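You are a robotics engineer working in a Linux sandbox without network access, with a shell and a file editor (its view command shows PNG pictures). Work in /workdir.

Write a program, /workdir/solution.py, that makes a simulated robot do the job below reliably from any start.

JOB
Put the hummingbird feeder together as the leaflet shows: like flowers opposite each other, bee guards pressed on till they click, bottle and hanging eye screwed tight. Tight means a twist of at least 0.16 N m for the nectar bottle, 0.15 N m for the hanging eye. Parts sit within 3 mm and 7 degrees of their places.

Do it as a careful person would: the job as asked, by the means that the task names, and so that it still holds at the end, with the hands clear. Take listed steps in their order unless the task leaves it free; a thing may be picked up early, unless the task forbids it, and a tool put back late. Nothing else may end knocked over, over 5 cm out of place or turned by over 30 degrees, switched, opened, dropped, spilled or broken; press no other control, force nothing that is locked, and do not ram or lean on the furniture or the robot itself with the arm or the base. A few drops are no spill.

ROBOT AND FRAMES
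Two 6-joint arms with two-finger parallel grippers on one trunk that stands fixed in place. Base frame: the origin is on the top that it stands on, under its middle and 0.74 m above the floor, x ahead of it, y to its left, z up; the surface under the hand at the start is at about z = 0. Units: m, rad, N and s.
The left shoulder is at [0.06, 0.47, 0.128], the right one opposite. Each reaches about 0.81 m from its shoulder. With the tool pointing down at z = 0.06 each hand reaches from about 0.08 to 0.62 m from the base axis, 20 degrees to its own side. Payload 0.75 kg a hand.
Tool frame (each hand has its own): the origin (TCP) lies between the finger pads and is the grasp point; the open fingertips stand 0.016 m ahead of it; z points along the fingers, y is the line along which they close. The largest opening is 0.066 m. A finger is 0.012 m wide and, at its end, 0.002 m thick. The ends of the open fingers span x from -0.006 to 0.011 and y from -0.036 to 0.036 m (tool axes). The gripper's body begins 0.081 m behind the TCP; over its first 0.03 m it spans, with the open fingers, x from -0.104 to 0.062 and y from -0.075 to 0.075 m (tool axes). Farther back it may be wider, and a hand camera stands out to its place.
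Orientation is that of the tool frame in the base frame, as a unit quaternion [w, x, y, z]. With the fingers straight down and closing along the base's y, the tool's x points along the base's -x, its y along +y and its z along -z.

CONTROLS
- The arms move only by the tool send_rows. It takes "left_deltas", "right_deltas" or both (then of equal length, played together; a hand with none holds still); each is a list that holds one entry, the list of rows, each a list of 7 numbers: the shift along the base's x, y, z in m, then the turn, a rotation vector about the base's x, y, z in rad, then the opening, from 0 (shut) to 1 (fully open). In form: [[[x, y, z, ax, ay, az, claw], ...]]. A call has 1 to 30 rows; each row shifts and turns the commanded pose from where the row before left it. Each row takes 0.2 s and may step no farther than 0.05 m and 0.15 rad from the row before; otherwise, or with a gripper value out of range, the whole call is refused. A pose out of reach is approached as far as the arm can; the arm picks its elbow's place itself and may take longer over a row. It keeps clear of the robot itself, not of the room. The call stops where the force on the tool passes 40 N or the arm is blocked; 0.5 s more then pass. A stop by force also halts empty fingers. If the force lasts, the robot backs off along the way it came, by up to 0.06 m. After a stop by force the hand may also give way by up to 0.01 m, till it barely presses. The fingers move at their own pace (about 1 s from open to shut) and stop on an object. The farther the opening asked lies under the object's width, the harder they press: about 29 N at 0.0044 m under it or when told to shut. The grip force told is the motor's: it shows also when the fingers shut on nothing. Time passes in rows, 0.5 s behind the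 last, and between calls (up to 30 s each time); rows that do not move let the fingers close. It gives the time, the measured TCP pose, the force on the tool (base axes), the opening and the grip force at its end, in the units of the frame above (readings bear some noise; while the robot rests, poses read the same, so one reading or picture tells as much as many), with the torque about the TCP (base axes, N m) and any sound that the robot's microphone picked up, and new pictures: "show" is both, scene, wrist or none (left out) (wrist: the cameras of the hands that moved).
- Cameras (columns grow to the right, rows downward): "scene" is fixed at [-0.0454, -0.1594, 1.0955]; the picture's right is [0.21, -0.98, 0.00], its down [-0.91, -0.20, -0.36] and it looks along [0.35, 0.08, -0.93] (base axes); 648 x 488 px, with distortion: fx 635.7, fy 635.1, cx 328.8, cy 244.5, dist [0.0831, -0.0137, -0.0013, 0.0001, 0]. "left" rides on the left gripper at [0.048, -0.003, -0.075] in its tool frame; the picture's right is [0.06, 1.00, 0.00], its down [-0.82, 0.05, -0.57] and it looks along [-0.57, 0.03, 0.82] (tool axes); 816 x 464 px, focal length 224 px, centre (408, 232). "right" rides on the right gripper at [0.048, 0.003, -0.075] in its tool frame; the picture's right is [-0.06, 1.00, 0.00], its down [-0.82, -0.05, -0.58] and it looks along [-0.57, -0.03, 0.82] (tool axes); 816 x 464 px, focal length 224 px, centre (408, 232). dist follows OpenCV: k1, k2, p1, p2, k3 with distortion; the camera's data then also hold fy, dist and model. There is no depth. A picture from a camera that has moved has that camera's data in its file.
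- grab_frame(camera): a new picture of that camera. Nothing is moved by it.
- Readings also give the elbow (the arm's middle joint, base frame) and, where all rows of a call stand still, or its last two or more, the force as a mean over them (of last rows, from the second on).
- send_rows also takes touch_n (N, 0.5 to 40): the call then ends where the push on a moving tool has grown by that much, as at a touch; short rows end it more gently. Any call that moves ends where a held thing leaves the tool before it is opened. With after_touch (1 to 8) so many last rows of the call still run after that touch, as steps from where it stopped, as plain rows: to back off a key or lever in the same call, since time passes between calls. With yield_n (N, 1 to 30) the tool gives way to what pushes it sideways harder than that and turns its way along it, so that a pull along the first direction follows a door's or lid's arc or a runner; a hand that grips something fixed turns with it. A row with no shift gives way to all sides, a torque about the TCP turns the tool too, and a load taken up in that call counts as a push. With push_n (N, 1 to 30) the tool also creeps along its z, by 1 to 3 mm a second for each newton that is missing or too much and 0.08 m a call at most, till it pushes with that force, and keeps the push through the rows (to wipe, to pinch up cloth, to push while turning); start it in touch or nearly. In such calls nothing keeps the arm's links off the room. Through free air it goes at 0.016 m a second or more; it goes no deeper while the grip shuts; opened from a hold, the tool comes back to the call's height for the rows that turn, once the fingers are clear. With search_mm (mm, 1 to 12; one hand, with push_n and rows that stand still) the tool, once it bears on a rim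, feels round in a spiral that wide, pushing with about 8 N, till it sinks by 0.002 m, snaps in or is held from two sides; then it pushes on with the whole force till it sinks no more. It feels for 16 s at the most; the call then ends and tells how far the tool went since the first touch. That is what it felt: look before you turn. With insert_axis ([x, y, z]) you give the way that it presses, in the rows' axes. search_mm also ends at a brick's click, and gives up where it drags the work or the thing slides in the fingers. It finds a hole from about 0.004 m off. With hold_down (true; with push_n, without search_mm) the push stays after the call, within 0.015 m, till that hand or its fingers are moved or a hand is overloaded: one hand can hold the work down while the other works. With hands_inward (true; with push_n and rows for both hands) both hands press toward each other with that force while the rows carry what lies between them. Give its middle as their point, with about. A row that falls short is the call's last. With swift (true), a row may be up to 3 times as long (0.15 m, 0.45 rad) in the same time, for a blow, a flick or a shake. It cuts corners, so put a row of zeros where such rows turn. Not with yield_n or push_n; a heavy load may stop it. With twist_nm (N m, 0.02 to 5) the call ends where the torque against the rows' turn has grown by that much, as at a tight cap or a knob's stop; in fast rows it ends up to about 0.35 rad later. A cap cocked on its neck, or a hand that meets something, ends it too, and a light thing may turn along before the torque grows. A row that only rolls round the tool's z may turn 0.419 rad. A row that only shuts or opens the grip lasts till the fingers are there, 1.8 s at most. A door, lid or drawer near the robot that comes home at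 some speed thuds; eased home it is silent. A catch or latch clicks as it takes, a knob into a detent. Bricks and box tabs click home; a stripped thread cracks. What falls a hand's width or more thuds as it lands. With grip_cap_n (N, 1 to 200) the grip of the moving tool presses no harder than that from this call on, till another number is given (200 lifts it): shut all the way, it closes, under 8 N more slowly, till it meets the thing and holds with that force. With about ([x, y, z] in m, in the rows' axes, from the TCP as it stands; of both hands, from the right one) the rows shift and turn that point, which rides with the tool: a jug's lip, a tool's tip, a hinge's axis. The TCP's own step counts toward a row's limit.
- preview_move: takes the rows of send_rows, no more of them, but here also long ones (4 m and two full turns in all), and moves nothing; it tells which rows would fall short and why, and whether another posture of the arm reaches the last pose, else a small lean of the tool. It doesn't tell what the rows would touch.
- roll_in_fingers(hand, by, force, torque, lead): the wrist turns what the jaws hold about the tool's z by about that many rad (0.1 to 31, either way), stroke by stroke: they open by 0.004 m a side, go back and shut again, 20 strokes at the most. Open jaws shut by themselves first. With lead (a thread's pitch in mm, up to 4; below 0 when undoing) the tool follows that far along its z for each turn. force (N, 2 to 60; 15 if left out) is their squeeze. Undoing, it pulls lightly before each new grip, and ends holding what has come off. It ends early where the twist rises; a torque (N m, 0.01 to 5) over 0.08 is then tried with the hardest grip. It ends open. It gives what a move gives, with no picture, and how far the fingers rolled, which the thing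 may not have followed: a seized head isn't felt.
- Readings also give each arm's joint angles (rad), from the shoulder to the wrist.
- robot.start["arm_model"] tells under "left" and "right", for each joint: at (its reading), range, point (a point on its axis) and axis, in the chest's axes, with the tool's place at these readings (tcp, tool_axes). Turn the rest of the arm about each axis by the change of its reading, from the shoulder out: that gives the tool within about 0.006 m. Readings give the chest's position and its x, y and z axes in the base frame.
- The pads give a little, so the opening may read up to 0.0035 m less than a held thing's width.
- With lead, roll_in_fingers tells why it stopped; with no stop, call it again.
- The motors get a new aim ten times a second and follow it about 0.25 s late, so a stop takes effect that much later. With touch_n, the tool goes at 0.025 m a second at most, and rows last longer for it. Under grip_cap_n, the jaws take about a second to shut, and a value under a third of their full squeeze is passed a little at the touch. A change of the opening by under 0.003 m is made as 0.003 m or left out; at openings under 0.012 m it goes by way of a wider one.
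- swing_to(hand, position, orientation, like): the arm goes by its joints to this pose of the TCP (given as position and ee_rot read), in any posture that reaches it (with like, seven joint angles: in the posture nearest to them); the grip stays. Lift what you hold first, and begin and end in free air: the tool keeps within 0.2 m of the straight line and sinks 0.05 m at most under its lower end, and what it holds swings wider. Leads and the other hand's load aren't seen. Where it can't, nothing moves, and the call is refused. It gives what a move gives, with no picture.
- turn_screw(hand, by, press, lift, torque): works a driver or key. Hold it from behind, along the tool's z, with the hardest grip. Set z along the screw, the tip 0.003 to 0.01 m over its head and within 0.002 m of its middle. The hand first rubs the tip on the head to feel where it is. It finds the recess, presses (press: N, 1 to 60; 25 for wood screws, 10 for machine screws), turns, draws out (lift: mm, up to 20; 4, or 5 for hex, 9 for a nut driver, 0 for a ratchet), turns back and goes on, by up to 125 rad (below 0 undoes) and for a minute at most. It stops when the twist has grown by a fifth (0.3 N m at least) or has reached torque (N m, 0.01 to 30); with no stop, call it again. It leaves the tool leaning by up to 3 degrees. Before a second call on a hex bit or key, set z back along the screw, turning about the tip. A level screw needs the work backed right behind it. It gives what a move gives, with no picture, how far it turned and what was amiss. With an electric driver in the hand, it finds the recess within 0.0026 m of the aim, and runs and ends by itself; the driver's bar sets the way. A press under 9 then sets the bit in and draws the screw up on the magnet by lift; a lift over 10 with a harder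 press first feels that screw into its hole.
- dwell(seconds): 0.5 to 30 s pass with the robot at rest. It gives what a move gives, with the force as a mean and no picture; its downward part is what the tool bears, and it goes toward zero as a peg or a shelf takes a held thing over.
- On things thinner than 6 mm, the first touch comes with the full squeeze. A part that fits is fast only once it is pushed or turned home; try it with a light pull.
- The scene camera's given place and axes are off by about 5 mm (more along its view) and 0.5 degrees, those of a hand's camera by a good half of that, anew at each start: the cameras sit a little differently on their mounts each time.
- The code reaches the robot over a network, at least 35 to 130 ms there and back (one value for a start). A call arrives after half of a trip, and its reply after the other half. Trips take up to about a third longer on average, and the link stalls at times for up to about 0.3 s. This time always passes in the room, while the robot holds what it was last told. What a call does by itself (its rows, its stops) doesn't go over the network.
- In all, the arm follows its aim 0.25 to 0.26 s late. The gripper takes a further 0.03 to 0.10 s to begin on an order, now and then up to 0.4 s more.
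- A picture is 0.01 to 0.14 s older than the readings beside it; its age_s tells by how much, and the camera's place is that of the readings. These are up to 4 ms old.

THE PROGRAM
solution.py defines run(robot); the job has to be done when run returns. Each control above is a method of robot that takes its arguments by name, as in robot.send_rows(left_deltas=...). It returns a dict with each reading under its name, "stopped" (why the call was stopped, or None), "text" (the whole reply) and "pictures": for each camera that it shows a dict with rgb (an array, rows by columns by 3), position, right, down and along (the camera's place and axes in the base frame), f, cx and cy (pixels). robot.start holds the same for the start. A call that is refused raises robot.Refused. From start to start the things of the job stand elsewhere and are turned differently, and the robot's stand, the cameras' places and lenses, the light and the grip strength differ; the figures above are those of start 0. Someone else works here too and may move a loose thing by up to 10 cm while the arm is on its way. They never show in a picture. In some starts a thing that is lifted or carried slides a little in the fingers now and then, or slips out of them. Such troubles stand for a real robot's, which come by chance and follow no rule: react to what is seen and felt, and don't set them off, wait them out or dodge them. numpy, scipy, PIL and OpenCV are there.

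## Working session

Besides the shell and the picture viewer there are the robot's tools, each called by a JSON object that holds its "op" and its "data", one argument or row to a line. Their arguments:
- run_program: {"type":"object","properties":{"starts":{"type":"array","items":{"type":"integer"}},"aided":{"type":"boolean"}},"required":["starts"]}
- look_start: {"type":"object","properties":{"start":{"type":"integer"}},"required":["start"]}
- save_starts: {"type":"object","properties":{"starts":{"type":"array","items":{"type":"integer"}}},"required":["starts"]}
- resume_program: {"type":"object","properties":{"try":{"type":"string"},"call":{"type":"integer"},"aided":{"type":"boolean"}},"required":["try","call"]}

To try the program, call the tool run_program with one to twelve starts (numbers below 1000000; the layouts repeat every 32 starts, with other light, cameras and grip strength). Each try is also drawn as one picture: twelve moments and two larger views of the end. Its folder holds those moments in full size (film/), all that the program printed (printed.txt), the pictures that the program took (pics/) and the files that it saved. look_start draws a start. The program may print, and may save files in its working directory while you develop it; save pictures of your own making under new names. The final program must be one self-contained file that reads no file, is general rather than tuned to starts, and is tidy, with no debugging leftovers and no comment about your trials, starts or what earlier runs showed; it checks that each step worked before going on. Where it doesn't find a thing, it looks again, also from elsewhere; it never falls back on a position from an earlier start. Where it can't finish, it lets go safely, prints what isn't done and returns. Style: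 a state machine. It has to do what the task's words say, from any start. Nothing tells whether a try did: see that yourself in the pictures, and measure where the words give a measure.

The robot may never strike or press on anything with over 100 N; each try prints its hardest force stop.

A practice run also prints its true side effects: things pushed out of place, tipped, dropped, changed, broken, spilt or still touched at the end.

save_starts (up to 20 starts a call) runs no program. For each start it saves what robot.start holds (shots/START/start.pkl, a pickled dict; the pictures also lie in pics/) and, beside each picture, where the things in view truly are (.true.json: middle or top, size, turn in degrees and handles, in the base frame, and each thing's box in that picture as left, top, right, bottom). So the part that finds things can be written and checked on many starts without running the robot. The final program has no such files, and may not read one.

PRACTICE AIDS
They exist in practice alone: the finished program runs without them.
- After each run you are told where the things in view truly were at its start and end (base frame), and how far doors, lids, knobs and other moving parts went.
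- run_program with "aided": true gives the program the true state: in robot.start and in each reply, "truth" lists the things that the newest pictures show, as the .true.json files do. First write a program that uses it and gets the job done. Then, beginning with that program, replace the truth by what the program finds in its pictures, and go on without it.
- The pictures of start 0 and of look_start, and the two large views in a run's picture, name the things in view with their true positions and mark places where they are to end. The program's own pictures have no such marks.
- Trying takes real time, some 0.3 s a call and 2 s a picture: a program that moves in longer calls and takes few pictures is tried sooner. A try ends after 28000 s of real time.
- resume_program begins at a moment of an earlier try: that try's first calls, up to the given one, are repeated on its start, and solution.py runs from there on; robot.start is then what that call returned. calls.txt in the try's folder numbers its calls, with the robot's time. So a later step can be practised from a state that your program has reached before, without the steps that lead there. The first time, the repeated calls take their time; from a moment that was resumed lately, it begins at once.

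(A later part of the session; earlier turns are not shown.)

```bash
cd /workdir && cat src/0*.py src/10_geometry.py src/20_vision.py
```

```text
import copy
import math

import cv2
import numpy as np
from scipy.optimize import least_squares
from scipy.spatial.transform import Rotation

UP = np.array([0.0, 0.0, 1.0])
NEVER = -math.inf


# ---------------------------------------------------------------- geometry

def turn(vector):
    return cv2.Rodrigues(np.asarray(vector, float))[0]


def turn_of(matrix):
    return Rotation.from_matrix(matrix).as_rotvec()


def about_y(angle):
    c, s = math.cos(angle), math.sin(angle)
    return np.array([[c, 0.0, s], [0.0, 1.0, 0.0], [-s, 0.0, c]])


def about_z(angle):
    c, s = math.cos(angle), math.sin(angle)
    return np.array([[c, -s, 0.0], [s, c, 0.0], [0.0, 0.0, 1.0]])


def frame(position=(0, 0, 0), axes=None):
    result = np.eye(4)
    result[:3, 3] = position
    if axes is not None:
        result[:3, :3] = axes
    return result


def inverse(pose):
    return frame(-pose[:3, :3].T @ pose[:3, 3], pose[:3, :3].T)


def carry(pose, points):
    return np.asarray(points) @ pose[:3, :3].T + pose[:3, 3]


def shifted(pose, shift):
    return frame(pose[:3, 3] + shift, pose[:3, :3])


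def norm(vector):
    return float(np.linalg.norm(vector))


def unit(vector):
    return np.asarray(vector, float) / max(norm(vector), 1e-12)


def wrap(angle, period=2 * math.pi):
    return (angle + period / 2) % period - period / 2


def heading(vector):
    return math.atan2(vector[1], vector[0])


def angle_between(a, b):
    return math.atan2(norm(np.cross(a, b)), float(np.dot(a, b)))


def bend(a, b):
    """The smallest turn that takes direction a to direction b."""
    return turn(unit(np.cross(a, b)) * angle_between(a, b))


def on_table(x, y, yaw=0.0):
    return frame([x, y, 0.0], about_z(yaw))


def wrap_spin(axes, fold):
    """The turn of these axes, as a vector, for a thing that looks the same fold times a turn."""
    spin = heading(axes[:, 0])
    return turn_of(axes @ about_z(wrap(spin, 2 * math.pi / fold) - spin))


def hand_axes(yaw, pitch=0.0):
    """Fingers down, camera looking along the heading yaw; pitch points the fingers that way too."""
    return about_z(yaw) @ about_y(math.pi - pitch)


# ------------------------------------------------------------------ vision

WOOD = np.array([190.0, 157.0, 116.0], np.float32)


def ramp(value, low, high):
    return np.clip((value - low) / (high - low), 0.0, 1.0)


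def tints(rgb):
    r, g, b = rgb[..., 0], rgb[..., 1], rgb[..., 2]
    return (r - g) / (r + g + 12), (g - b) / (g + b + 12), rgb.max(axis=-1)


def likeness(colour, rgb):
    """How much (0 to 1) white-balanced pixels look like the named colour."""
    warm, sallow, bright = tints(rgb)
    if colour == "red":
        return ramp(warm - 0.5 * np.abs(sallow), 0.13, 0.33)
    if colour == "green":
        return ramp(warm, 0.02, -0.14)
    if colour == "yellow":
        return ramp(sallow - 0.7 * np.abs(warm), 0.17, 0.33)
    if colour == "pink":
        return ramp(warm - 1.5 * sallow, 0.0, 0.2) * ramp(sallow + 0.3 * (0.3 - warm), 0.1, 0.04) * ramp(warm, 0.5, 0.4)
    if colour == "white":
        return ramp(np.abs(warm) + np.abs(sallow), 0.17, 0.08) * ramp(bright, 70, 110)
    if colour == "dark":
        return ramp(bright, 150, 90)
    if colour == "black":
        return ramp(bright, 115, 75) * ramp(np.abs(warm) + np.abs(sallow), 0.24, 0.12)
    return ramp(np.abs(warm - 0.09) + np.abs(sallow - 0.15), 0.2, 0.12)


class Shape:
    """A part as its colour, convex solids whose union makes its outline, and rims of dark holes."""

    def __init__(self, colour, solids, holes=()):
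        self.colour, self.solids, self.holes = colour, solids, holes


def circle(radius, z, centre=(0.0, 0.0), count=48):
    a = np.linspace(0, 2 * math.pi, count, endpoint=False)
    return np.stack([centre[0] + radius * np.cos(a), centre[1] + radius * np.sin(a), np.full(count, z)], axis=1)


def lathe(profile, centre=(0.0, 0.0), count=48):
    return np.vstack([circle(radius, z, centre, count) for radius, z in profile])


class View:
    """One picture with the camera's pose, white-balanced on the table's wood."""

    def __init__(self, picture, camera):
        self.camera, self.focal = camera, picture["f"]
        self.middle = np.array([picture["cx"], picture["cy"]]) - 0.5
        rgb = np.asarray(picture["rgb"], np.float32)
        self.size = np.array(rgb.shape[1::-1])
        self.rgb = cv2.GaussianBlur(rgb, (0, 0), 0.6) * (WOOD / self.wood_in(rgb))
        self.hidden = np.zeros(rgb.shape[:2], np.uint8)

    def wood_in(self, rgb):
        v, u = np.mgrid[2:rgb.shape[0]:6, 2:rgb.shape[1]:6]
        pixels, spots = rgb[v, u].reshape(-1, 3), self.on_level(np.stack([u.ravel(), v.ravel()], 1), 0.0)
        warm, sallow, bright = tints(pixels)
        keep = ((np.abs(spots[:, 0] - 0.3) < 0.35) & (np.abs(spots[:, 1]) < 0.55) & (bright > 75)
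                & (np.abs(warm - 0.06) < 0.14) & (sallow > -0.06) & (sallow < 0.35))
        return np.median(pixels[keep], axis=0) if keep.sum() > 200 else WOOD

    def project(self, points):
        local = (np.asarray(points) - self.camera[:3, 3]) @ self.camera[:3, :3]
        return self.focal * local[..., :2] / np.maximum(local[..., 2:], 0.004) + self.middle

    def rays(self, pixels):
        flat = (np.asarray(pixels, float) - self.middle) / self.focal
        return np.concatenate([flat, np.ones(flat.shape[:-1] + (1,))], axis=-1) @ self.camera[:3, :3].T

    def on_level(self, pixels, z):
        rays = self.rays(pixels)
        return self.camera[:3, 3] + rays * (z - self.camera[2, 3]) / np.minimum(rays[..., 2:], -1e-6)

    def sample(self, pixels, image=None):
        grid = pixels.astype(np.float32)
        return cv2.remap(self.rgb if image is None else image, grid[..., 0], grid[..., 1], cv2.INTER_LINEAR,
                         borderMode=cv2.BORDER_REPLICATE)

    def marked(self, mask, pixels):
        """Whether pixels lie in the mask or outside of the picture."""
        whole = np.round(pixels).astype(int)
        inside = np.clip(whole, 0, self.size - 1)
        return (mask[inside[..., 1], inside[..., 0]] > 0) | (whole != inside).any(axis=-1)

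    def read(self, image, points):
        """An image's values at these points, and whether each is in plain and steep enough view."""
        pixels = self.project(points)
        whole = np.clip(np.round(pixels).astype(int), 0, self.size - 1)
        offset = points - self.camera[:3, 3]
        steep = (np.hypot(offset[..., 0], offset[..., 1]) < -1.5 * offset[..., 2]) & (offset @ self.camera[:3, 2] > 0.02)
        return image[whole[..., 1], whole[..., 0]], steep & ~self.marked(self.hidden, pixels)

    def outline_of(self, solids, pose):
        mask = np.zeros_like(self.hidden)
        for solid in solids:
            hull = cv2.convexHull(np.clip(self.project(carry(pose, solid)), -4000, 4000).astype(np.float32))
            cv2.fillConvexPoly(mask, np.round(hull[:, 0] * 16).astype(np.int32), 1, shift=4)
        return mask

    def hide(self, solids, pose, margin=2):
        self.hidden |= cv2.dilate(self.outline_of(solids, pose), np.ones((2 * margin + 1,) * 2, np.uint8))

    def contour(self, shape, pose):
        """Visible points of the shape's outline and hole rims, their normals in the picture, and which are rims."""
        mask = self.outline_of(shape.solids, pose)
        points, normals, rims = [], [], []
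        for solid, is_rim in [(s, False) for s in shape.solids] + [(h, True) for h in shape.holes]:
            flat = np.clip(self.project(carry(pose, solid)), -4000, 4000)
            corner = cv2.convexHull(flat.astype(np.float32), returnPoints=False)[:, 0]
            after = np.roll(corner, -1)
            sides = flat[after] - flat[corner]
            lengths = np.linalg.norm(sides, axis=1) + 1e-9
            ends = np.cumsum(lengths)
            marks = np.linspace(0, ends[-1], int(np.clip(ends[-1] / 2.5, 10, 200)), endpoint=False)
            side = np.searchsorted(ends, marks, side="right")
            share = (1 - (ends[side] - marks) / lengths[side])[:, None]
            point = solid[corner[side]] * (1 - share) + solid[after[side]] * share
            normal = sides[side][:, ::-1] * [1, -1] / lengths[side, None]
            where = self.project(carry(pose, point))
            normal *= np.sign(np.sum(normal * (where - flat[corner].mean(axis=0)), axis=1))[:, None]
            seen = ~(self.marked(self.hidden, where + 2 * normal) | self.marked(self.hidden, where - 2 * normal))
            if not is_rim:
                seen &= ~self.marked(mask, where + 1.8 * normal)
            points.append(point[seen])
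            normals.append(normal[seen])
            rims.append(np.full(seen.sum(), is_rim))
        return np.vstack(points), np.vstack(normals), np.concatenate(rims)

    def edges(self, colour, where, normals, rims, reach):
        """How far along the normals the picture's edges lie, and whether one was found."""
        span = 5
        steps = np.arange(-2 * reach - span - 2, 2 * reach + span + 3) / 2
        line = where[:, None] + steps[:, None] * normals[:, None]
        rgb = self.sample(line)
        like, light = likeness(colour, rgb), np.log(rgb.max(axis=-1) + 15)
        signal = np.where(rims[:, None], -1.6 * light, like)
        total = np.cumsum(np.pad(signal, ((0, 0), (1, 0))), axis=1)
        k = np.arange(span + 2, len(steps) - span - 2)
        drop = (total[:, k] - total[:, k - span] - total[:, k + span + 1] + total[:, k + 1]) / span
        drop = np.where(rims[:, None], drop * like[:, k + span], drop)
        blocked = self.marked(self.hidden, line)
        drop *= ~(blocked[:, k - span] | blocked[:, k + span])
        best = np.argmax(drop * np.exp(-0.5 * (steps[k] / (1.2 * reach)) ** 2), axis=1)
        rows = np.arange(len(where))
        found, centre = drop[rows, best] > 0.25, k[best]
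        window = rgb[rows[:, None], centre[:, None] + np.arange(-span, span + 1)]
        inner, outer = window[:, :2].mean(axis=1), window[:, -2:].mean(axis=1)
        contrast = np.sum((inner - outer) ** 2, axis=1)
        mix = np.clip(np.einsum("nsc,nc->ns", window - outer[:, None], inner - outer) / (contrast[:, None] + 1), 0, 1)
        return steps[centre] + (mix.sum(axis=1) - span - 0.5) / 2, found & (contrast > 150)


class Fit:
    """A pose with the share of the visible contour that agrees with it, and how much of it was visible."""

    def __init__(self, pose, agreement=0.0, points=0, spread=None):
        self.pose, self.agreement, self.points, self.spread = pose, agreement, points, spread

    def good(self, agreement=0.55, points=16):
        return self.agreement >= agreement and self.points >= points


def fit(view, shape, guess, doubt, reaches=(8, 4, 2, 2), axes=np.eye(3)):
    """Moves a shape onto the picture's edges. doubt: sigmas of the guess's shift and turn along these axes."""
    pose, own = guess, np.kron(np.eye(2), guess[:3, :3].T @ axes)
    weight = own @ np.diag(1 / np.square(doubt)) @ own.T
    for reach in reaches:
        points, normals, rims = view.contour(shape, pose)
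        if len(points) < 6:
            return Fit(guess)
        where = view.project(carry(pose, points))
        offsets, found = view.edges(shape.colour, where, normals, rims, reach)
        if found.sum() < 5:
            return Fit(guess, 0.0, len(points))
        target = (where + offsets[:, None] * normals)[found]
        model, normal = points[found], normals[found]
        for scale in (reach, reach / 2, reach / 3):
            now = view.project(carry(pose, model))
            miss = np.sum((target - now) * normal, axis=1)
            moves = [np.broadcast_to(axis, model.shape) for axis in np.eye(3)] + [np.cross(a, model) for a in np.eye(3)]
            slope = np.stack([np.sum((view.project(carry(pose, model + 1e-5 * m)) - now) * normal, axis=1) / 1e-5
                              for m in moves], axis=1)
            trust = 0.5 / (1 + (miss / scale) ** 2) ** 2
            back = inverse(pose) @ guess
            gain = slope.T @ (slope * trust[:, None]) + weight
            change = np.linalg.solve(gain, slope.T @ (trust * miss) + weight @ np.r_[back[:3, 3], turn_of(back[:3, :3])])
            pose = pose @ frame(change[:3], turn(change[3:]))
    miss = np.sum((target - view.project(carry(pose, model))) * normal, axis=1)
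    return Fit(pose, float(np.sum(np.abs(miss) < 1.2)) / len(points), len(points), np.linalg.inv(gain))cat: 'src/0*.py': No such file or directory
```

```bash
cd /workdir && cat src/30_parts.py src/32_kinds.py src/35_room.py
```

```text
# -------------------------------------------------------------------- parts

MM = 0.001
FULL_OPENING = 0.066
SPOUTS = [np.array([0.052 * math.cos(a), 0.052 * math.sin(a), 0.0]) for a in np.radians([45, 135, 225, 315])]
SPOUT_TOP, COLLAR_TOP = 0.055, 0.047


def turned(*profile, centre=(0.0, 0.0), count=48):
    """A round solid from (radius, height) pairs in millimetres."""
    return lathe(np.array(profile) * MM, centre, count)


BASE = Shape("red",
             [turned((76, 6), (76, 11), count=72), turned((72, 11), (72, 28.5), (68.4, 34), count=72),
              turned((23.5, 34), (23.5, 47))] + [turned((4, 34), (4, 54), (3, 55), centre=s, count=16) for s in SPOUTS],
             [circle(0.019, COLLAR_TOP)] + [circle(0.0016, SPOUT_TOP, s, 12) for s in SPOUTS])


def hoop(profile, count, corners=3):
    """A ring with this cross-section, (radius, height) pairs in millimetres, as convex pieces."""
    return [np.array([[r * math.cos(a), r * math.sin(a), z] for r, z in profile
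                      for a in np.linspace(k, k + 1, corners) * 2 * math.pi / count]) * MM for k in range(count)]


def tube(radius, z, thickness):
    return circle(thickness, 0, (radius, z), 8)[:, :2]


PETALS = circle(0.01155, 0, count=5)
FLOWERS = {colour: Shape(colour, [turned((6.85, 5.7), (6.85, 11.6), centre=p, count=14) for p in PETALS]
                         + [turned((10.5, 5.7), (10.5, 12), count=20)], [circle(0.00485, 0.012, count=16)])
           for colour in ("pink", "white")}
GUARD = Shape("yellow", [turned((7.85, 0), (7.85, 10.9), (4.2, 14.5), count=24)])
MOAT = Shape("green", [turned((23.4, 0), (27.7, 17.2))], [circle(0.0045, 0.011, count=16)])
SPOKE = np.array([[r, y, z] for r in (78, 97) for y in (-2.6, 2.6) for z in (0.8, 4)]) * MM
RING = Shape("green", hoop([(74.3, 0), (74.3, 11.7), (78.2, 11.7), (78.2, 0)], 24) + hoop(tube(97.4, 2.6, 2.5), 24)
             + [SPOKE @ about_z(k * math.pi / 4).T for k in range(8)])
EYE_RING_HEIGHT = 0.0307
EYE = Shape("black", [turned((11.4, -0.2), (11.4, 11.5), (7.5, 17.5), count=24)]
            + [piece[:, [0, 2, 1]] + UP * EYE_RING_HEIGHT for piece in hoop(tube(14, 0, 3.5), 12, 2)])
CAP_TOP, STUD_TOP = 0.122, 0.141
CAP = [turned((23, 119), (23, 122)), turned((3.5, 122), (3.5, 141), count=16)]
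BOTTLE = Shape("red", CAP + [turned((22.8, 14.7), (22.8, 17.4))])
GLASS = [turned((18, 0), (18, 18), count=12), turned((21, 18), (21, 28), (29, 48), (29, 112), (24, 119), count=16)]


def mirrored(points, opening):
    return [(np.array(points) * MM + [0, opening / 2, 0]) * [1, side, 1] for side in (-1, 1)]


def fingers(opening):
    return mirrored([[8.4, -0.1, 15.2], [-1.5, -0.1, 15.2], [8.4, 1.6, 15.2],
                     [19.1, 27, -40], [-21.4, 5.4, -40], [-21.4, 27, -40]], opening)


def finger_roots(opening):
    return mirrored([[27, 17, -40], [27, 300, -40], [-24, 4, -40], [-30, 4, -55], [-200, 4, -60], [-200, 300, -60]], opening)


TIP = np.array([0.0034, 0.0, 0.0152])


def every(count, first=0.0):
    return first + np.arange(count) * 2 * math.pi / count


class Grip:
    """Where the pads take a part (mm): its width there, the height on it, and how far behind the fingertips."""

    def __init__(self, width, force, height, depth, spins=None, aside=0.0, on_axis=False):
        self.width, self.height, self.aside, self.force, self.spins = width * MM, height * MM, aside * MM, force, spins
        self.pad = TIP * [not on_axis, 0, 1] - UP * depth * MM
        self.opening = min(self.width + 0.018, FULL_OPENING)

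    def grasps(self, pose, lean):
        """Poses of the hand in the part's axes that close level."""
        spins = every(24, heading(pose[2, :2])) if self.spins is None else self.spins
        return [frame(about_z(spin) @ [0.0, aside, self.height], hand_axes(spin, lean)) @ frame(-self.pad)
                for spin in spins if abs(pose[2, :3] @ about_z(spin)[:, 1]) < 0.2 for aside in {self.aside, -self.aside}]


class Kind:
    """A sort of part: its looks, the room it takes (discs of height and radius, mm), its grips upright and lying."""

    def __init__(self, name, shape, discs, grip, lying_grip=None, studs=(), slack=0.0):
        self.name, self.shape, self.grip, self.lying_grip = name, shape, grip, lying_grip or grip
        self.slack = slack
        self.discs = np.array([[0, 0, z * MM, r * MM] for z, r in discs] + list(studs))
        self.radius, self.middle = self.discs[:, 3].max(), UP * self.discs[:, 2].max() / 2
        self.hull = np.vstack([circle(r, z, (x, y), 8 if r < 0.05 else 16) for x, y, z, r in self.discs])
        self.skin = np.vstack(shape.solids + [self.hull[:8]] + (GLASS if shape is BOTTLE else []))

    def cylinders(self, pose):
        lean = norm(pose[:2, 2])
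        return [(x, y, radius, z + radius * lean)
                for (x, y, z), radius in zip(carry(pose, self.discs[:, :3]), self.discs[:, 3])]

    def resting(self, place, axes):
        """The pose with these axes that touches the table, with the part's middle over place."""
        return frame([*(place[:2] - axes[:2] @ self.middle), -(self.skin @ axes[2]).min()], axes)


FEEDER_BASE = Kind("base", BASE, [(0, 70), (11, 76), (34, 72), (47, 23.5)], Grip(47, 40, 43, 6),
                   studs=[[*spout[:2], SPOUT_TOP, 0.004] for spout in SPOUTS])
PERCH_RING = Kind("perch ring", RING, [(0, 78), (3, 100), (12, 78)], Grip(3.9, 40, 9, 3.5, every(8, math.pi / 8), 76.2))
PINK_FLOWER, WHITE_FLOWER = (Kind(f"{colour} flower", FLOWERS[colour], [(0, 8), (12, 18)],
                                  Grip(35, 15, 8.6, 5.6, every(10, math.pi / 2))) for colour in ("pink", "white"))
BEE_GUARD = Kind("bee guard", GUARD, [(0, 7.85), (11, 7.85), (14.5, 4.2)], Grip(15.7, 20, 7, 5), slack=0.28)
NECTAR_BOTTLE = Kind("bottle", BOTTLE, [(0, 18), (17, 23), (48, 29), (70, 29), (91, 29), (112, 29), (122, 23), (141, 3.5)],
                     Grip(58, 40, 100, 14, on_axis=True), Grip(58, 40, 80, 9))
ANT_MOAT = Kind("ant moat", MOAT, [(0, 23.4), (17.2, 27.7)], Grip(55.4, 12, 16, 10))
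HANGING_EYE = Kind("hanging eye", EYE, [(0, 11.4), (11.5, 11.4), (30.7, 17.5), (48, 5)],
                   Grip(7, 40, 42, 18, every(2), on_axis=True), Grip(35, 25, 30.7, 2.5, every(2, math.pi / 2)), slack=0.28)


class Part:
    """One part; seat is its pose in the base's axes once it is mounted."""

    def __init__(self, kind, pose):
        self.kind, self.pose, self.seat = kind, pose, None

    @property
    def upright(self):
        return self.pose[2, 2] > 0.9

    @property
    def grip(self):
        return self.kind.grip if self.upright else self.kind.lying_grip

    @property
    def place(self):
        return carry(self.pose, self.kind.middle)[:2]


# ---------------------------------------------------------------- clearance

BODY = np.array([[x, y, z] for z in (-0.081, -0.13) for x, y in
                 [(0.062, -0.03), (0.062, 0), (0.062, 0.03), (-0.104, -0.025), (-0.104, 0.025), (-0.07, -0.03), (-0.07, 0.03)]
                 + [(x, y) for x in (-0.035, 0.0, 0.035) for y in (-0.075, -0.04, 0.04, 0.075)]]
                + [[0.062, y, -0.066] for y in (-0.02, 0.02)] + [[0.0, 0.0, -0.07]])
FINGER = np.array([[x, y, z] for xs, ys, z in [((-2, 8), (2,), 15), ((-7, 11), (8,), 0), ((-12, 14), (15,), -14),
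                                              ((-17, 17), (3, 22), -28), ((-22, 25), (5, 22, 40), -40),
                                              ((-30, 25), (5, 42), -62)] for x in xs for y in ys])


class Room:
    """What the arms keep clear of: the table and upright cylinders (x, y, radius, top)."""

    def __init__(self):
        self.fixed = [(0.0, 0.0, 0.05, 0.06), (-0.02, 0.0, 0.04, 1.0), (0.03, 0.47, 0.12, 0.05), (0.03, -0.47, 0.12, 0.05),
                      (0.06, 0.47, 0.075, 0.2), (0.06, -0.47, 0.075, 0.2)]
        self.things = {}

    def cylinders(self, without):
        return np.array(self.fixed + [c for name, thing in self.things.items() if name not in without for c in thing]).T

    def gap(self, points, without=()):
        """The least distance of the points from anything but the named things."""
        x, y, radius, top = self.cylinders(without)
        aside, above = np.hypot(points[:, :1] - x, points[:, 1:2] - y) - radius, points[:, 2:] - top
        apart = np.hypot(np.maximum(aside, 0), np.maximum(above, 0)) + np.minimum(np.maximum(aside, above), 0)
        return float(apart.min() if "table" in without else min(apart.min(), points[:, 2].min()))

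    def margin(self, places, without=()):
        """How far places on the table are from anything but the named things."""
        x, y, radius, _ = self.cylinders(without)
        return (np.hypot(places[:, :1] - x, places[:, 1:2] - y) - radius).min(axis=1)
```

```bash
cd /workdir && cat src/40_arm.py
```

```text
# -------------------------------------------------------------------- arms

UPPER_ARM, UPPER_BEND = math.hypot(0.05955, 0.3), math.atan2(0.05955, 0.3)
FOREARM, WRIST_TO_TCP = 0.3, 0.1997
STIFFNESS = np.array([43.0, 265.0, 227.0, 10.0, 37.0, 10.4])
WRIST = np.vstack([circle(0.04, z, count=6) for z in (-0.17, -0.23)])


class Trouble(Exception):
    """A step did not come out as it should."""


class Arm:
    """One arm: kinematics, the commanded joints, and moves that allow for the joints' friction."""

    def __init__(self, link, room, side):
        self.link, self.room, self.side = link, room, side
        self.load = np.zeros((0, 3))
        model = link.reply["arm_model"][side]
        self.sense = math.copysign(1.0, model["axis"][0][2])
        self.shoulder = np.array(model["point"][1]) + link.reply["chest position"]
        self.limits = np.delete(np.array(model["range"]), 2, axis=0) + [0.11, -0.11]
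        self.home = frame([0.25, math.copysign(0.42, self.shoulder[1]), 0.25], hand_axes(0.0))
        self.zero = np.zeros(6)
        picture = link.reply["pictures"][side]
        axes = Rotation.from_matrix(np.array([picture["right"], picture["down"], picture["along"]]).T).as_matrix()
        self.seat = inverse(self.read_pose) @ frame(picture["position"], axes)
        self.aim, self.adrift = self.joints, True
        self.opening = FULL_OPENING
        self.lead = np.array([[-3, -29, -16, -4, -14, -4], [3, 11, 2, 4, -2, 4]]) / 1000

    def reading(self, name):
        return np.array(self.link.reply[f"{self.side}_{name}"])

    @property
    def read_pose(self):
        w, x, y, z = self.reading("ee_rot")
        return frame(self.reading("position"), Rotation.from_quat([x, y, z, w]).as_matrix())

    @property
    def joints(self):
        rough = np.delete(self.reading("joint angles"), 2)
        fine = self.backward(self.read_pose, rough)
        return fine if fine is not None and np.abs(fine - rough).max() < 0.02 else rough

    @property
    def pose(self):
        return self.pose_at(self.joints)

    @property
    def width(self):
        return float(self.reading("gripper_width"))

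    def distance(self, place):
        return norm(place[:2] - self.shoulder[:2])

    def pose_at(self, q):
        return self.forward(q + self.zero)

    def joints_for(self, pose):
        q = self.backward(pose)
        return None if q is None else q - self.zero

    def forward(self, q):
        upper, fore = q[1] + UPPER_BEND, q[1] + q[2]
        waist = about_z(self.sense * q[0])
        wrist = self.shoulder + waist @ [UPPER_ARM * math.sin(upper) + FOREARM * math.sin(fore), 0,
                                         UPPER_ARM * math.cos(upper) + FOREARM * math.cos(fore)]
        axes = waist @ about_y(fore) @ about_z(self.sense * q[3]) @ about_y(q[4]) @ about_z(self.sense * q[5])
        return frame(wrist + WRIST_TO_TCP * axes[:, 2], axes)

    def backward(self, pose, near=None):
        """The joints for a pose, limits aside; the wrist is bent the way that it is in near."""
        wrist = pose[:3, 3] - WRIST_TO_TCP * pose[:3, 2] - self.shoulder
        span = norm(wrist)
        if not 0.05 < span < UPPER_ARM + FOREARM - 0.001:
            return None
        waist, slope = heading(wrist), math.atan2(norm(wrist[:2]), wrist[2])
        upper = slope - math.acos((UPPER_ARM ** 2 + span ** 2 - FOREARM ** 2) / (2 * UPPER_ARM * span))
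        fore = slope + math.acos((FOREARM ** 2 + span ** 2 - UPPER_ARM ** 2) / (2 * FOREARM * span))
        rest = (about_z(waist) @ about_y(fore)).T @ pose[:3, :3]
        way = -1 if near is not None and near[4] < 0 else 1
        return np.array([self.sense * waist, upper - UPPER_BEND, fore - upper + UPPER_BEND,
                         self.sense * math.atan2(way * rest[1, 2], way * rest[0, 2]),
                         way * math.acos(min(1.0, max(-1.0, rest[2, 2]))),
                         self.sense * math.atan2(way * rest[2, 1], -way * rest[2, 0])])

    def ease(self, pose):
        """How far (rad) a pose is from the joints' ends and from a straight elbow or wrist."""
        q = self.joints_for(pose)
        return -1.0 if q is None else self.ease_of(q)

    def ease_of(self, q):
        return min((q - self.limits[:, 0]).min(), (self.limits[:, 1] - q).min(),
                   q[2] - 0.4, q[4] - 0.2, 2.85 - q[2])

    def solve(self, pose):
        q = self.joints_for(pose)
        if q is None or (q < self.limits[:, 0]).any() or (q > self.limits[:, 1]).any():
            raise Trouble(f"the {self.side} arm cannot reach {pose[:3, 3].round(3)}")
        return q

    def row(self, start, end):
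        a, b = self.forward(start), self.forward(end)
        return [*map(float, b[:3, 3] - a[:3, 3]), *map(float, turn_of(b[:3, :3] @ a[:3, :3].T)),
                self.opening / FULL_OPENING]

    def send(self, aims, free=True, **options):
        """Plays the commanded joints in order; gives why it stopped, or None."""
        for first in range(0, len(aims), 30):
            part, before = aims[first:first + 30], self.joints
            rows = [self.row(a, b) for a, b in zip([self.aim] + part, part)]
            reply = self.link.call("send_rows", **{f"{self.side}_deltas": [rows]}, **options)
            stopped = reply["stopped"] or ("out of reach" if "out of reach" in reply["text"] else None)
            if stopped or "push_n" in options:
                self.aim, self.adrift = self.joints, True
                return stopped
            self.aim = part[-1]
        if free and len(part) > 1:
            last = part[-1] - part[-2]
            for j in np.flatnonzero((np.abs(last) > 0.0015) & (np.abs(self.joints - before) > 0.008) | (np.abs(last) > 0.02)):
                self.learn_lead(j, last[j], 0.6)
        return None

    def learn_lead(self, joint, way, gain):
        """Notes how far the command runs ahead of a joint that has just moved this way."""
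        miss = np.clip(self.aim[joint] - self.joints[joint] - self.lead[int(way > 0), joint], -0.02, 0.02)
        self.lead[int(way > 0), joint] += gain * miss
        self.lead[int(way <= 0), joint] += 0.4 * gain * miss

    def led(self, goal, way):
        return goal + np.where(way > 0, self.lead[1], self.lead[0])

    def anchor(self):
        """After a stop the commanded pose is unknown; a swing to where the hand is makes it known again."""
        if self.adrift:
            aim = self.joints + self.lead.mean(axis=0)
            pose = self.forward(aim)
            x, y, z, w = Rotation.from_matrix(pose[:3, :3]).as_quat()
            self.link.call("swing_to", hand=self.side, position=pose[:3, 3].tolist(), orientation=[float(v) for v in (w, x, y, z)],
                           like=np.insert(aim, 2, 0.0).tolist())
            self.aim, self.adrift = aim, False

    def steps(self, start, end, step):
        for count in range(1, 200):
            path = [start + (end - start) * k / count for k in range(count + 1)]
            rows = [self.row(a, b) for a, b in zip(path, path[1:])]
            if (np.abs(end - start).max() / count < 0.14
                    and all(norm(r[:3]) <= step and norm(r[3:6]) <= 0.14 for r in rows)):
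                return path[1:]

    def outline(self, pose, opening=None):
        """Points on the hand, its wrist and its load."""
        pads = np.vstack(mirrored(FINGER, self.opening if opening is None else opening))
        return carry(pose, np.vstack([BODY, pads, WRIST, self.load]))

    def route(self, goal):
        """Joint waypoints to the goal that keep clear of things, as direct as may be."""
        start = self.joints

        def gap(q):
            return self.room.gap(self.outline(self.pose_at(q)))

        def lifted(q, height, homeward):
            pose = self.pose_at(q)
            result = self.joints_for(shifted(pose, UP * height + homeward * unit((self.home - pose)[:3, 3] * [1, 1, 0])))
            if result is None or self.ease_of(result) < 0:
                result = q - [0, 2 * height, 0, 0, 0, 0]
            return result

        ends, best = (gap(start), gap(goal)), (-1.0, [goal])
        for detour in [None, (0.03, 0), (0.06, 0), (0.1, 0), (0.04, 0.06), (0.15, 0), (0.08, 0.12), (0.22, 0), (0.16, 0.16)]:
            for vias in [[start], [goal], [start, goal]] if detour else [[]]:
                path = [start] + [lifted(via, *detour) for via in vias] + [goal]
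                samples = np.vstack([np.linspace(a, b, 3 + int(np.abs(b - a).max() / 0.08)) for a, b in zip(path, path[1:])])
                slack = min(gap(q) - min(0.03, *(end - 0.002 + 0.05 * norm(q - at) for end, at in zip(ends, (start, goal))))
                            for q in samples)
                if slack >= 0:
                    return path[1:]
                best = max(best, (slack, path[1:]), key=lambda option: option[0])
        if best[0] < -0.02:
            raise Trouble(f"the {self.side} arm has no free way")
        return best[1]

    def through(self, waypoints, step=0.04):
        aims = [self.aim]
        for q in waypoints:
            aims += self.steps(aims[-1], q, step)
        return aims[1:]

    def must(self, aims, **options):
        stopped = self.send(aims, **options)
        if stopped:
            raise Trouble(f"the {self.side} arm was stopped: {stopped}")

    def travel(self, pose):
        """Goes through free air to the pose."""
        self.anchor()
        *vias, goal = self.route(self.solve(pose))
        self.must(self.through(vias + [self.led(goal, goal - (vias[-1] if vias else self.joints))]))

    def line(self, pose, step):
        """The commanded joints for a straight way from here to the pose."""
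        start, now = self.pose, self.joints
        shift, twist = pose[:3, 3] - start[:3, 3], turn_of(pose[:3, :3] @ start[:3, :3].T)
        count = 1 + int(max(norm(shift) / step, norm(twist) / 0.1))
        path = [now] + [self.solve(frame(start[:3, 3] + shift * k / count, turn(twist * k / count) @ start[:3, :3]))
                        for k in range(1, count + 1)]
        moving = np.ptp(path, axis=0) > 0.002
        aims = [np.where(moving, self.led(now, path[1] - now), self.aim)]
        return self.through(aims + [np.where(moving, self.led(b, b - a), self.aim) for a, b in zip(path, path[1:])])

    def glide(self, pose, step=0.006):
        self.must(self.line(pose, step))

    def settle(self, pose, within=0.0007, tries=6, back=UP * 0.012):
        """Backs off and comes up to the pose again, each joint from the same side, till it lands there."""
        goal = self.solve(pose)
        run = goal - self.solve(shifted(pose, back))
        way = np.where(run < -0.001, -1.0, 1.0)
        run = way * np.maximum(np.abs(run), 0.012)
        for attempt in range(tries):
            aims = self.through([self.led(goal - run, -way)] * 2 + [self.led(goal - run * k / 5, way) for k in range(5, -1, -1)])
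            self.must(aims, free=False)
            for j in range(6):
                self.learn_lead(j, way[j], 0.5 if attempt else 0.9)
            miss = self.pose[:3, 3] - pose[:3, 3]
            along = miss @ unit(back)
            if norm(miss - along * unit(back)) < within and abs(along) < 0.002:
                break

    def strain(self, q, force):
        """How far the command must run ahead of the joints for the tool to press down with this force."""
        drop = [(self.forward(q) - self.forward(q + 1e-6 * step))[2, 3] / 1e-6 for step in np.eye(6)]
        return force * np.array(drop) / STIFFNESS

    def grip(self, opening, force=None):
        self.opening = min(max(opening, 0.0), FULL_OPENING)
        self.must([self.aim], **({"grip_cap_n": force} if force else {}))

    def look(self):
        view = View(self.link.call("grab_frame", camera=self.side)["pictures"][self.side], self.pose @ self.seat)
        view.hide(fingers(self.width) + finger_roots(self.width), self.pose, 3)
        return view


class Link:
    """Keeps the robot's newest readings."""

    def __init__(self, robot):
        self.robot, self.reply = robot, dict(robot.start)

    def call(self, name, **arguments):
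        try:
            reply = getattr(self.robot, name)(**arguments)
        except self.robot.Refused as refusal:
            raise Trouble(f"{name} was refused: {refusal}") from refusal
        self.reply.update(reply)
        return reply
```

```bash
cd /workdir && cat src/45_finding.py src/50_calibration.py src/55_scene.py src/60_handling.py
```

```text
# ------------------------------------------------------------------ finding

TABLE_X, TABLE_Y = (-0.07, 0.68), (-0.57, 0.57)
ON_TABLE = [0.01, 0.01, 0.001, 0.005, 0.005, 0.2]
WIDE = (16, 10, 6, 4, 3, 2)


def table_grid(step, z):
    return np.stack(np.meshgrid(np.arange(*TABLE_X, step), np.arange(*TABLE_Y, step), [z], indexing="ij"), -1)[:, :, 0]


def spread(points, count):
    """So many of the points, as far apart as may be."""
    chosen, apart = [0], np.linalg.norm(points - points[0], axis=1)
    while len(chosen) < min(count, len(points)):
        chosen.append(int(np.argmax(apart)))
        apart = np.minimum(apart, np.linalg.norm(points - points[chosen[-1]], axis=1))
    return chosen


class Pattern:
    """Points that show a part's colour when it rests in one way, and points around it that do not."""

    def __init__(self, kind, axes, yaws, step, colour=None, solids=None):
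        self.kind, self.yaws, self.step, self.colour = kind, yaws, step * MM, colour or kind.shape.colour
        self.pose = kind.resting(np.zeros(2), axes)
        solids = [carry(self.pose, solid) for solid in solids or kind.shape.solids]
        inside = np.vstack([solid.mean(axis=0) * (1 - share) + solid * share for solid in solids for share in (0.45, 0.8)])
        self.inside = inside[spread(inside, 40)]
        plan = np.zeros((300, 300), np.uint8)
        for solid in solids:
            cv2.fillConvexPoly(plan, cv2.convexHull(np.round(solid[:, 1::-1] / MM + 150).astype(np.int32)), 1)
        away = cv2.distanceTransform(1 - plan, cv2.DIST_L2, 5) - 4 - 0.25 * np.ptp(inside[:, 2]) / MM
        around = (np.argwhere((away > 0) & (away < 2)) - 150) * MM
        self.around = np.c_[around, np.full(len(around), inside[:, 2].mean())][spread(around, 32)]

    def proposals(self, view, count=5):
        """The poses at which the picture best matches the pattern."""
        like = likeness(self.colour, view.rgb)
        anchor = self.inside[np.argmin(np.linalg.norm(self.inside - self.inside.mean(axis=0), axis=1))]
        cells = table_grid(self.step, anchor[2]).reshape(-1, 3)
        values, seen = view.read(like, cells)
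        cells = cells[seen & (values > 0.4)]
        cells = cells[::1 + len(cells) * len(self.yaws) // 40000]
        if not len(cells):
            return []
        places = np.array([cells - about_z(yaw) @ anchor for yaw in self.yaws])
        scores = 0.0
        for sign, points in ((1, self.inside), (-1, self.around)):
            values, seen = view.read(like, places[:, :, None] + np.array([points @ about_z(yaw).T for yaw in self.yaws])[:, None])
            scores = scores + sign * np.sum(values * seen, axis=-1) / (seen.sum(axis=-1) + 1.0) - 9.0 * (seen.mean(axis=-1) < 0.4)
        poses = []
        while len(poses) < count and scores.max() > 0.35:
            k, cell = np.unravel_index(np.argmax(scores), scores.shape)
            poses.append(on_table(*places[k, cell, :2], self.yaws[k]) @ self.pose)
            scores[np.linalg.norm(places - places[k, cell], axis=-1) < 1.5 * self.kind.radius] = 0
        return poses


UPRIGHT, LYING = np.eye(3), about_y(math.pi / 2)
PATTERNS = [Pattern(FEEDER_BASE, UPRIGHT, [0.0], 5, solids=BASE.solids[:2]),
            Pattern(PERCH_RING, UPRIGHT, every(32), 4),
            Pattern(NECTAR_BOTTLE, LYING, every(24) / 2, 6, "white", GLASS[1:]),
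            Pattern(NECTAR_BOTTLE, UPRIGHT, [0.0], 3, solids=CAP[:1]),
            Pattern(ANT_MOAT, UPRIGHT, [0.0], 3),
            Pattern(PINK_FLOWER, UPRIGHT, every(5) / 5, 2),
            Pattern(WHITE_FLOWER, UPRIGHT, every(5) / 5, 2),
            Pattern(BEE_GUARD, UPRIGHT, [0.0], 2),
            Pattern(HANGING_EYE, about_y(math.radians(104)) @ about_z(math.pi / 2), every(24), 2),
            Pattern(HANGING_EYE, UPRIGHT, every(12) / 2, 2)]


def fit_resting(view, kind, guess):
    """Fits a part that rests on the table: its place and heading."""
    found = fit(view, kind.shape, guess, ON_TABLE, WIDE)
    spin = turn_of(found.pose[:3, :3] @ guess[:3, :3].T)[2]
    found.pose = frame([*found.pose[:2, 3], guess[2, 3]], about_z(spin) @ guess[:3, :3])
    return found


def sightings(view, kind):
    """Good fits of this kind of part in a picture."""
    result = []
    for pattern in PATTERNS:
        for pose in pattern.proposals(view) if pattern.kind is kind else ():
            guesses = [pose]
            if pattern.colour != kind.shape.colour:
                guesses.append(kind.resting(carry(pose, kind.middle), about_z(math.pi) @ pose[:3, :3]))
            result.append(max((fit_resting(view, kind, guess) for guess in guesses), key=lambda found: found.agreement))
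    return [found for found in result if found.good(0.3, 14)]


def mosaic(views, z, feature):
    """A feature of the pictures, seen from above at this height and averaged over them, and where any saw it."""
    grid = table_grid(2 * MM, z)
    readings = [view.read(feature(view.rgb), grid) for view in views]
    count = sum(seen.astype(float) for _, seen in readings)
    return grid, sum(values * seen for values, seen in readings) / np.maximum(count, 1), count > 0


def find_leaflet(views):
    """The middle of the leaflet's foot, with its x pointing behind it."""
    grid, white, seen = mosaic(views, 0.0, lambda rgb: likeness("white", rgb))
    evidence, best = (white - 0.4) * seen, (NEVER, None)
    cells = np.stack(np.mgrid[-50:51, -135:136], axis=-1) * 2 * MM
    for yaw in np.radians(np.arange(-12, 13, 2)):
        behind, aside = np.moveaxis(cells @ about_z(yaw)[:2, :2], -1, 0)
        kernel = np.where((behind > 0) & (np.abs(aside) < 0.21), 1.0, -1.0) * (np.abs(behind) < 0.03) * (np.abs(aside) < 0.26)
        score = cv2.filter2D(evidence, -1, kernel, borderType=cv2.BORDER_CONSTANT)
        cell = np.unravel_index(np.argmax(score), score.shape)
        best = max(best, (score[cell], on_table(*grid[cell][:2], yaw)), key=lambda option: option[0])
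    return best[1]


def find_holder(views):
    """The bottle holder shows as a light ring of the table's colour with shade inside and outside of it."""
    grid, light, seen = mosaic(views, 0.017, lambda rgb: np.log(rgb.max(axis=-1) + 15) * likeness("wood", rgb))

    def at(radius, angle):
        return np.roll(light, np.round(-radius / 2 * about_z(angle)[:2, 0]).astype(int), axis=(0, 1))

    ridge = [np.clip(at(23, angle) - np.maximum(at(16, angle), at(30, angle)), -0.15, 0.15) for angle in every(32)]
    score = np.mean(ridge, axis=0) * seen
    return grid[np.unravel_index(np.argmax(score), score.shape)][:2], score.max()


# -------------------------------------------------------------- calibration

class Calibration:
    """Finds an arm's joint zeros and its camera's seat from pictures of the base and of the fingers."""

    DOUBT = np.array([0.04] * 6 + [0.003] * 3 + [0.006] * 3)

    def __init__(self, arm):
        self.arm, self.seat = arm, arm.seat
        self.sightings, self.pictures, self.tips = [], [], None
        self.errors = np.zeros(12)

    def add(self, view, found):
        weight = np.linalg.cholesky(np.linalg.inv(found.spread + np.diag([0.0003 ** 2] * 3 + [0.003 ** 2] * 3))).T
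        self.sightings.append((self.arm.joints, inverse(view.camera) @ found.pose, weight))
        self.pictures.append(view.rgb)
        self.last_view = view

    def measure_fingers(self):
        """The fingers stay put in all pictures while the table behind them changes."""
        view = copy.copy(self.last_view)
        view.rgb, view.camera = np.mean(self.pictures, axis=0), self.seat
        view.hidden = np.zeros_like(view.hidden)
        view.hide(finger_roots(self.arm.width), np.eye(4), 8)
        found = fit(view, Shape("dark", fingers(self.arm.width)), np.eye(4), [0.003] * 3 + [1e-5] * 3, (14, 10, 6, 4, 2, 2))
        if found.good(0.5):
            self.tips = -found.pose[:3, 3], np.linalg.cholesky(np.linalg.inv(found.spread[:3, :3] + np.eye(3) * 0.0005 ** 2)).T

    def seat_with(self, errors):
        return frame(self.seat[:3, 3] + errors[6:9], turn(errors[9:12]) @ self.seat[:3, :3])

    def seen_at(self, errors, sighting):
        return self.arm.forward(sighting[0] + errors[:6]) @ self.seat_with(errors) @ sighting[1]

    def attempt(self, groups):
        """The best errors if the base stood still during each group of sightings, their misfit, and its last place."""
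        def misses(x):
            result = [x[:12] / self.DOUBT]
            if self.tips:
                result.append(self.tips[1] @ (x[6:9] + np.cross(x[9:12], [0, 0, 0.008] - self.seat[:3, 3]) - self.tips[0]))
            for group, place in zip(groups, x[12:].reshape(-1, 3)):
                for sighting in group:
                    off = inverse(on_table(*place)) @ self.seen_at(x, sighting)
                    result.append(sighting[2] @ np.r_[off[:3, 3], wrap_spin(off[:3, :3], 4)])
            return np.concatenate(result)

        firsts = [self.seen_at(self.errors, group[0]) for group in groups]
        start = np.concatenate([self.errors] + [[*pose[:2, 3], heading(pose[:3, 0])] for pose in firsts])
        best = least_squares(misses, start, x_scale=np.r_[self.DOUBT, [0.01] * 3 * len(groups)], loss="soft_l1", f_scale=3)
        return best.x[:12], 2 * best.cost / len(best.fun), on_table(*best.x[-3:])

    def solve(self):
        """Updates the arm; gives the misfit (about 1 if all agrees) and where the base stands."""
        seen = self.sightings
        best = self.attempt([seen])
        if best[1] > 3 and len(seen) > 1:
            best = min([best] + [self.attempt([seen[:k], seen[k:]]) for k in range(1, len(seen))], key=lambda a: a[1])
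        self.errors = best[0]
        self.arm.zero, self.arm.seat = self.errors[:6], self.seat_with(self.errors)
        return best[1:]


# -------------------------------------------------------------------- scene

class Scene:
    """What is known of the parts, and the arms that look at them."""

    def __init__(self, robot):
        self.link, self.room = Link(robot), Room()
        self.left, self.right = self.arms = [Arm(self.link, self.room, side) for side in ("left", "right")]
        self.parts, self.base = [], None

    def loose(self, *kinds):
        return [part for part in self.parts if part.kind in kinds and part.seat is None]

    def note(self, part, pose):
        part.pose = pose
        self.room.things[part] = part.kind.cylinders(pose)
        if part is self.base:
            for mounted in self.parts:
                if mounted.seat is not None:
                    self.note(mounted, pose @ mounted.seat)

    def lift(self, part):
        for lifted in [part] + [other for other in self.parts if part is self.base and other.seat is not None]:
            self.room.things.pop(lifted, None)

    def use(self, arm):
        """Sends the other arm home."""
        other = self.left if arm is self.right else self.right
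        if norm((other.pose - other.home)[:3, 3]) > 0.08:
            other.travel(other.home)

    def in_hand(self, arm, part, held):
        view = arm.look()
        found = fit(view, part.kind.shape, arm.pose @ held, [0.002, 0.001, 0.002, 0.01, 0.04, 0.03], (8, 4, 3, 2), arm.pose[:3, :3])
        return (inverse(arm.pose) @ found.pose if found.good(0.35) else held), view

    def sight(self, arm, part):
        view = arm.look()
        found = fit(view, part.kind.shape, part.pose, ON_TABLE, WIDE)
        if not found.good(0.35):
            raise Trouble(f"the {part.kind.name} is not where it was")
        spin = turn_of(found.pose[:3, :3] @ part.pose[:3, :3].T)[2]
        self.note(part, frame([*found.pose[:2, 3], part.pose[2, 3]], about_z(spin) @ part.pose[:3, :3]))


# ----------------------------------------------------------------- handling

SMALL_LEANS = np.radians([0, 12, -12, 24, -24, 36, -36])
RIGHTING_LEANS = np.radians([sign * lean for lean in range(45, 96, 5) for sign in (1, -1)])


def backed(hand, distance):
    return hand @ frame(-UP * distance)


class Move:
    """A way to take a part with one arm and to bring it to a goal."""

    def __init__(self, score, arm, part, grasp, goal):
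        self.score, self.arm, self.part, self.grasp, self.goal = score, arm, part, grasp, goal
        self.grip = part.grip


class Handling:
    """Plans and makes the moves of single parts."""

    def __init__(self, scene):
        self.scene, self.room = scene, scene.room

    def comfort(self, arm, hand, opening, without):
        """How well a pose of the hand suits the arm's joints and the room."""
        ease = min(arm.ease(hand), arm.ease(shifted(hand, UP * 0.03)), arm.ease(backed(hand, 0.04)))
        if ease < 0.03:
            return NEVER
        body, pads = carry(hand, np.vstack([BODY, WRIST])), carry(hand, np.vstack(mirrored(FINGER, opening)))
        gap = min(self.room.gap(np.vstack([body, pads]), [*without, "table"]), body[:, 2].min(), 10 * pads[:, 2].min())
        return NEVER if gap < 0.003 else 2 * min(ease, 0.5) + 80 * min(gap, 0.012)

    def pick(self, arm, part, lean):
        """The best grasp with this lean, and its score."""
        options = [(NEVER, None)]
        for grasp in part.grip.grasps(part.pose, lean):
            hand = part.pose @ grasp
            low = carry(hand, np.vstack(mirrored(FINGER, part.grip.opening)))[:, 2].min()
            hand = shifted(hand, UP * max(0.0, 0.0015 - low))
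            options.append((self.comfort(arm, hand, part.grip.opening, [part]), inverse(part.pose) @ hand))
        return max(options, key=lambda option: option[0])

    def plan(self, part, arms, leans, goals, without=()):
        """The best move to one of goals(grasp), pairs of a bonus and a pose; None if there is none."""
        best = Move(NEVER, None, part, None, None)
        for arm in arms:
            for lean in leans:
                taking, grasp = self.pick(arm, part, lean)
                for bonus, goal in goals(grasp) if taking > NEVER else ():
                    score = taking + bonus - part.upright * abs(lean)
                    if score + 2 > best.score:
                        score += self.comfort(arm, goal @ grasp, part.grip.width + 0.008, [part, *without])
                        if score > best.score:
                            best = Move(score, arm, part, grasp, goal)
        return best if best.arm else None

    def free_spots(self, part, radius, liking, count=6):
        """The best free places on the table by liking(place), with their bonus."""
        grid = np.array([[x, y] for x in np.arange(0.1, 0.52, 0.015) for y in np.arange(-0.42, 0.3, 0.015)])
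        margin = self.room.margin(grid, [part]) - radius
        ranked = sorted(((liking(place) + 25 * min(free, 0.05), place) for place, free in zip(grid, margin) if free > 0.008),
                        key=lambda spot: -spot[0])
        spots = []
        for bonus, place in ranked:
            if len(spots) < count and all(norm(place - other) > 0.05 for _, other in spots):
                spots.append((bonus, place))
        return spots

    def take(self, move):
        """Looks at the part till it stays put, grips it and lifts it; gives its pose in the hand."""
        arm, part, grip = move.arm, move.part, move.grip
        self.scene.use(arm)
        arm.opening, planned = grip.opening, part.place
        over = self.overlap(move)
        for look in range(5):
            hover = backed(part.pose @ move.grasp, over + (0.0 if look else 0.04))
            arm.travel(hover if arm.ease(hover) > 0 else backed(part.pose @ move.grasp, over))
            before = part.place
            self.scene.sight(arm, part)
            if norm(part.place - planned) > 0.025:
                raise Trouble(f"the {part.kind.name} has moved")
            if look and norm(part.place - before) < 0.002:
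                break
        hand = part.pose @ move.grasp
        arm.glide(hand)
        if norm(arm.pose[:3, 3] - hand[:3, 3]) > 0.002:
            arm.settle(hand, 0.0015, 2, -hand[:3, 2] * 0.008)
        arm.grip(0.0, grip.force)
        self.check_grip(move)
        held = inverse(arm.pose) @ part.pose
        pinch = carry(move.grasp, grip.pad)
        held = shifted(held, [0.0, -carry(held, pinch)[1], 0.0])
        self.scene.lift(part)
        arm.load = carry(held, part.kind.hull)
        arm.glide(shifted(arm.pose, UP * 0.025), 0.01)
        return held

    def check_grip(self, move):
        if not -0.0045 < move.arm.width - move.grip.width < 0.003:
            raise Trouble(f"the fingers do not hold the {move.part.kind.name} rightly")

    def let_go(self, move, pose, distance=0.04):
        """Opens a little and backs off along the fingers."""
        arm = move.arm
        arm.grip(arm.width + 0.009)
        arm.load = arm.load[:0]
        self.scene.note(move.part, pose)
        arm.glide(backed(arm.pose, distance), 0.01)

    def set_down(self, move):
        """Takes the part and sets it on the table at the move's goal."""
        arm, part = move.arm, move.part
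        held = self.take(move)
        arm.travel(shifted(move.goal @ inverse(held), UP * 0.02))
        self.check_grip(move)
        held = self.scene.in_hand(arm, part, held)[0]
        hand = move.goal @ inverse(held)
        arm.glide(hand, 0.004)
        if abs(arm.pose[2, 3] - hand[2, 3]) > 0.0015:
            arm.settle(hand, 0.004, 2, UP * 0.005)
        pose = arm.pose @ held
        if pose[2, 2] > 0.9:
            pose = on_table(*pose[:2, 3], heading(pose[:3, 0]))
        self.let_go(move, pose, self.overlap(move))
        self.scene.sight(arm, part)

    def overlap(self, move):
        """How far the hand must back off to have its fingertips clear of the part."""
        skin = carry(inverse(move.grasp), move.part.kind.skin)
        return TIP[2] - skin[np.hypot(skin[:, 0], skin[:, 1]) < 0.035, 2].min() + 0.012

    def handy_spots(self, part, count=6):
        """Free places near the base where the right hand works well."""
        right, base = self.scene.right, self.scene.base

        def liking(place):
            return -12 * max(abs(right.distance(place) - 0.35) - 0.09, 0.0) - 2 * norm(place - base.place) - norm(place - part.place)

        return self.free_spots(part, part.kind.radius + 0.012, liking, count)

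    def righting(self, part):
        """The best move that stands a lying part up, letting it tip the last few degrees if its foot is wide."""
        spots = self.handy_spots(part)

        def goals(grasp):
            back = unit(np.cross(UP, grasp[:3, 2]))
            return [(bonus - 3 * short, part.kind.resting(place, about_z(yaw) @ turn(back * short)))
                    for short in np.arange(0, part.kind.slack + 0.001, 0.07) for bonus, place in spots for yaw in every(18)]

        return self.plan(part, self.scene.arms, RIGHTING_LEANS, goals)
```

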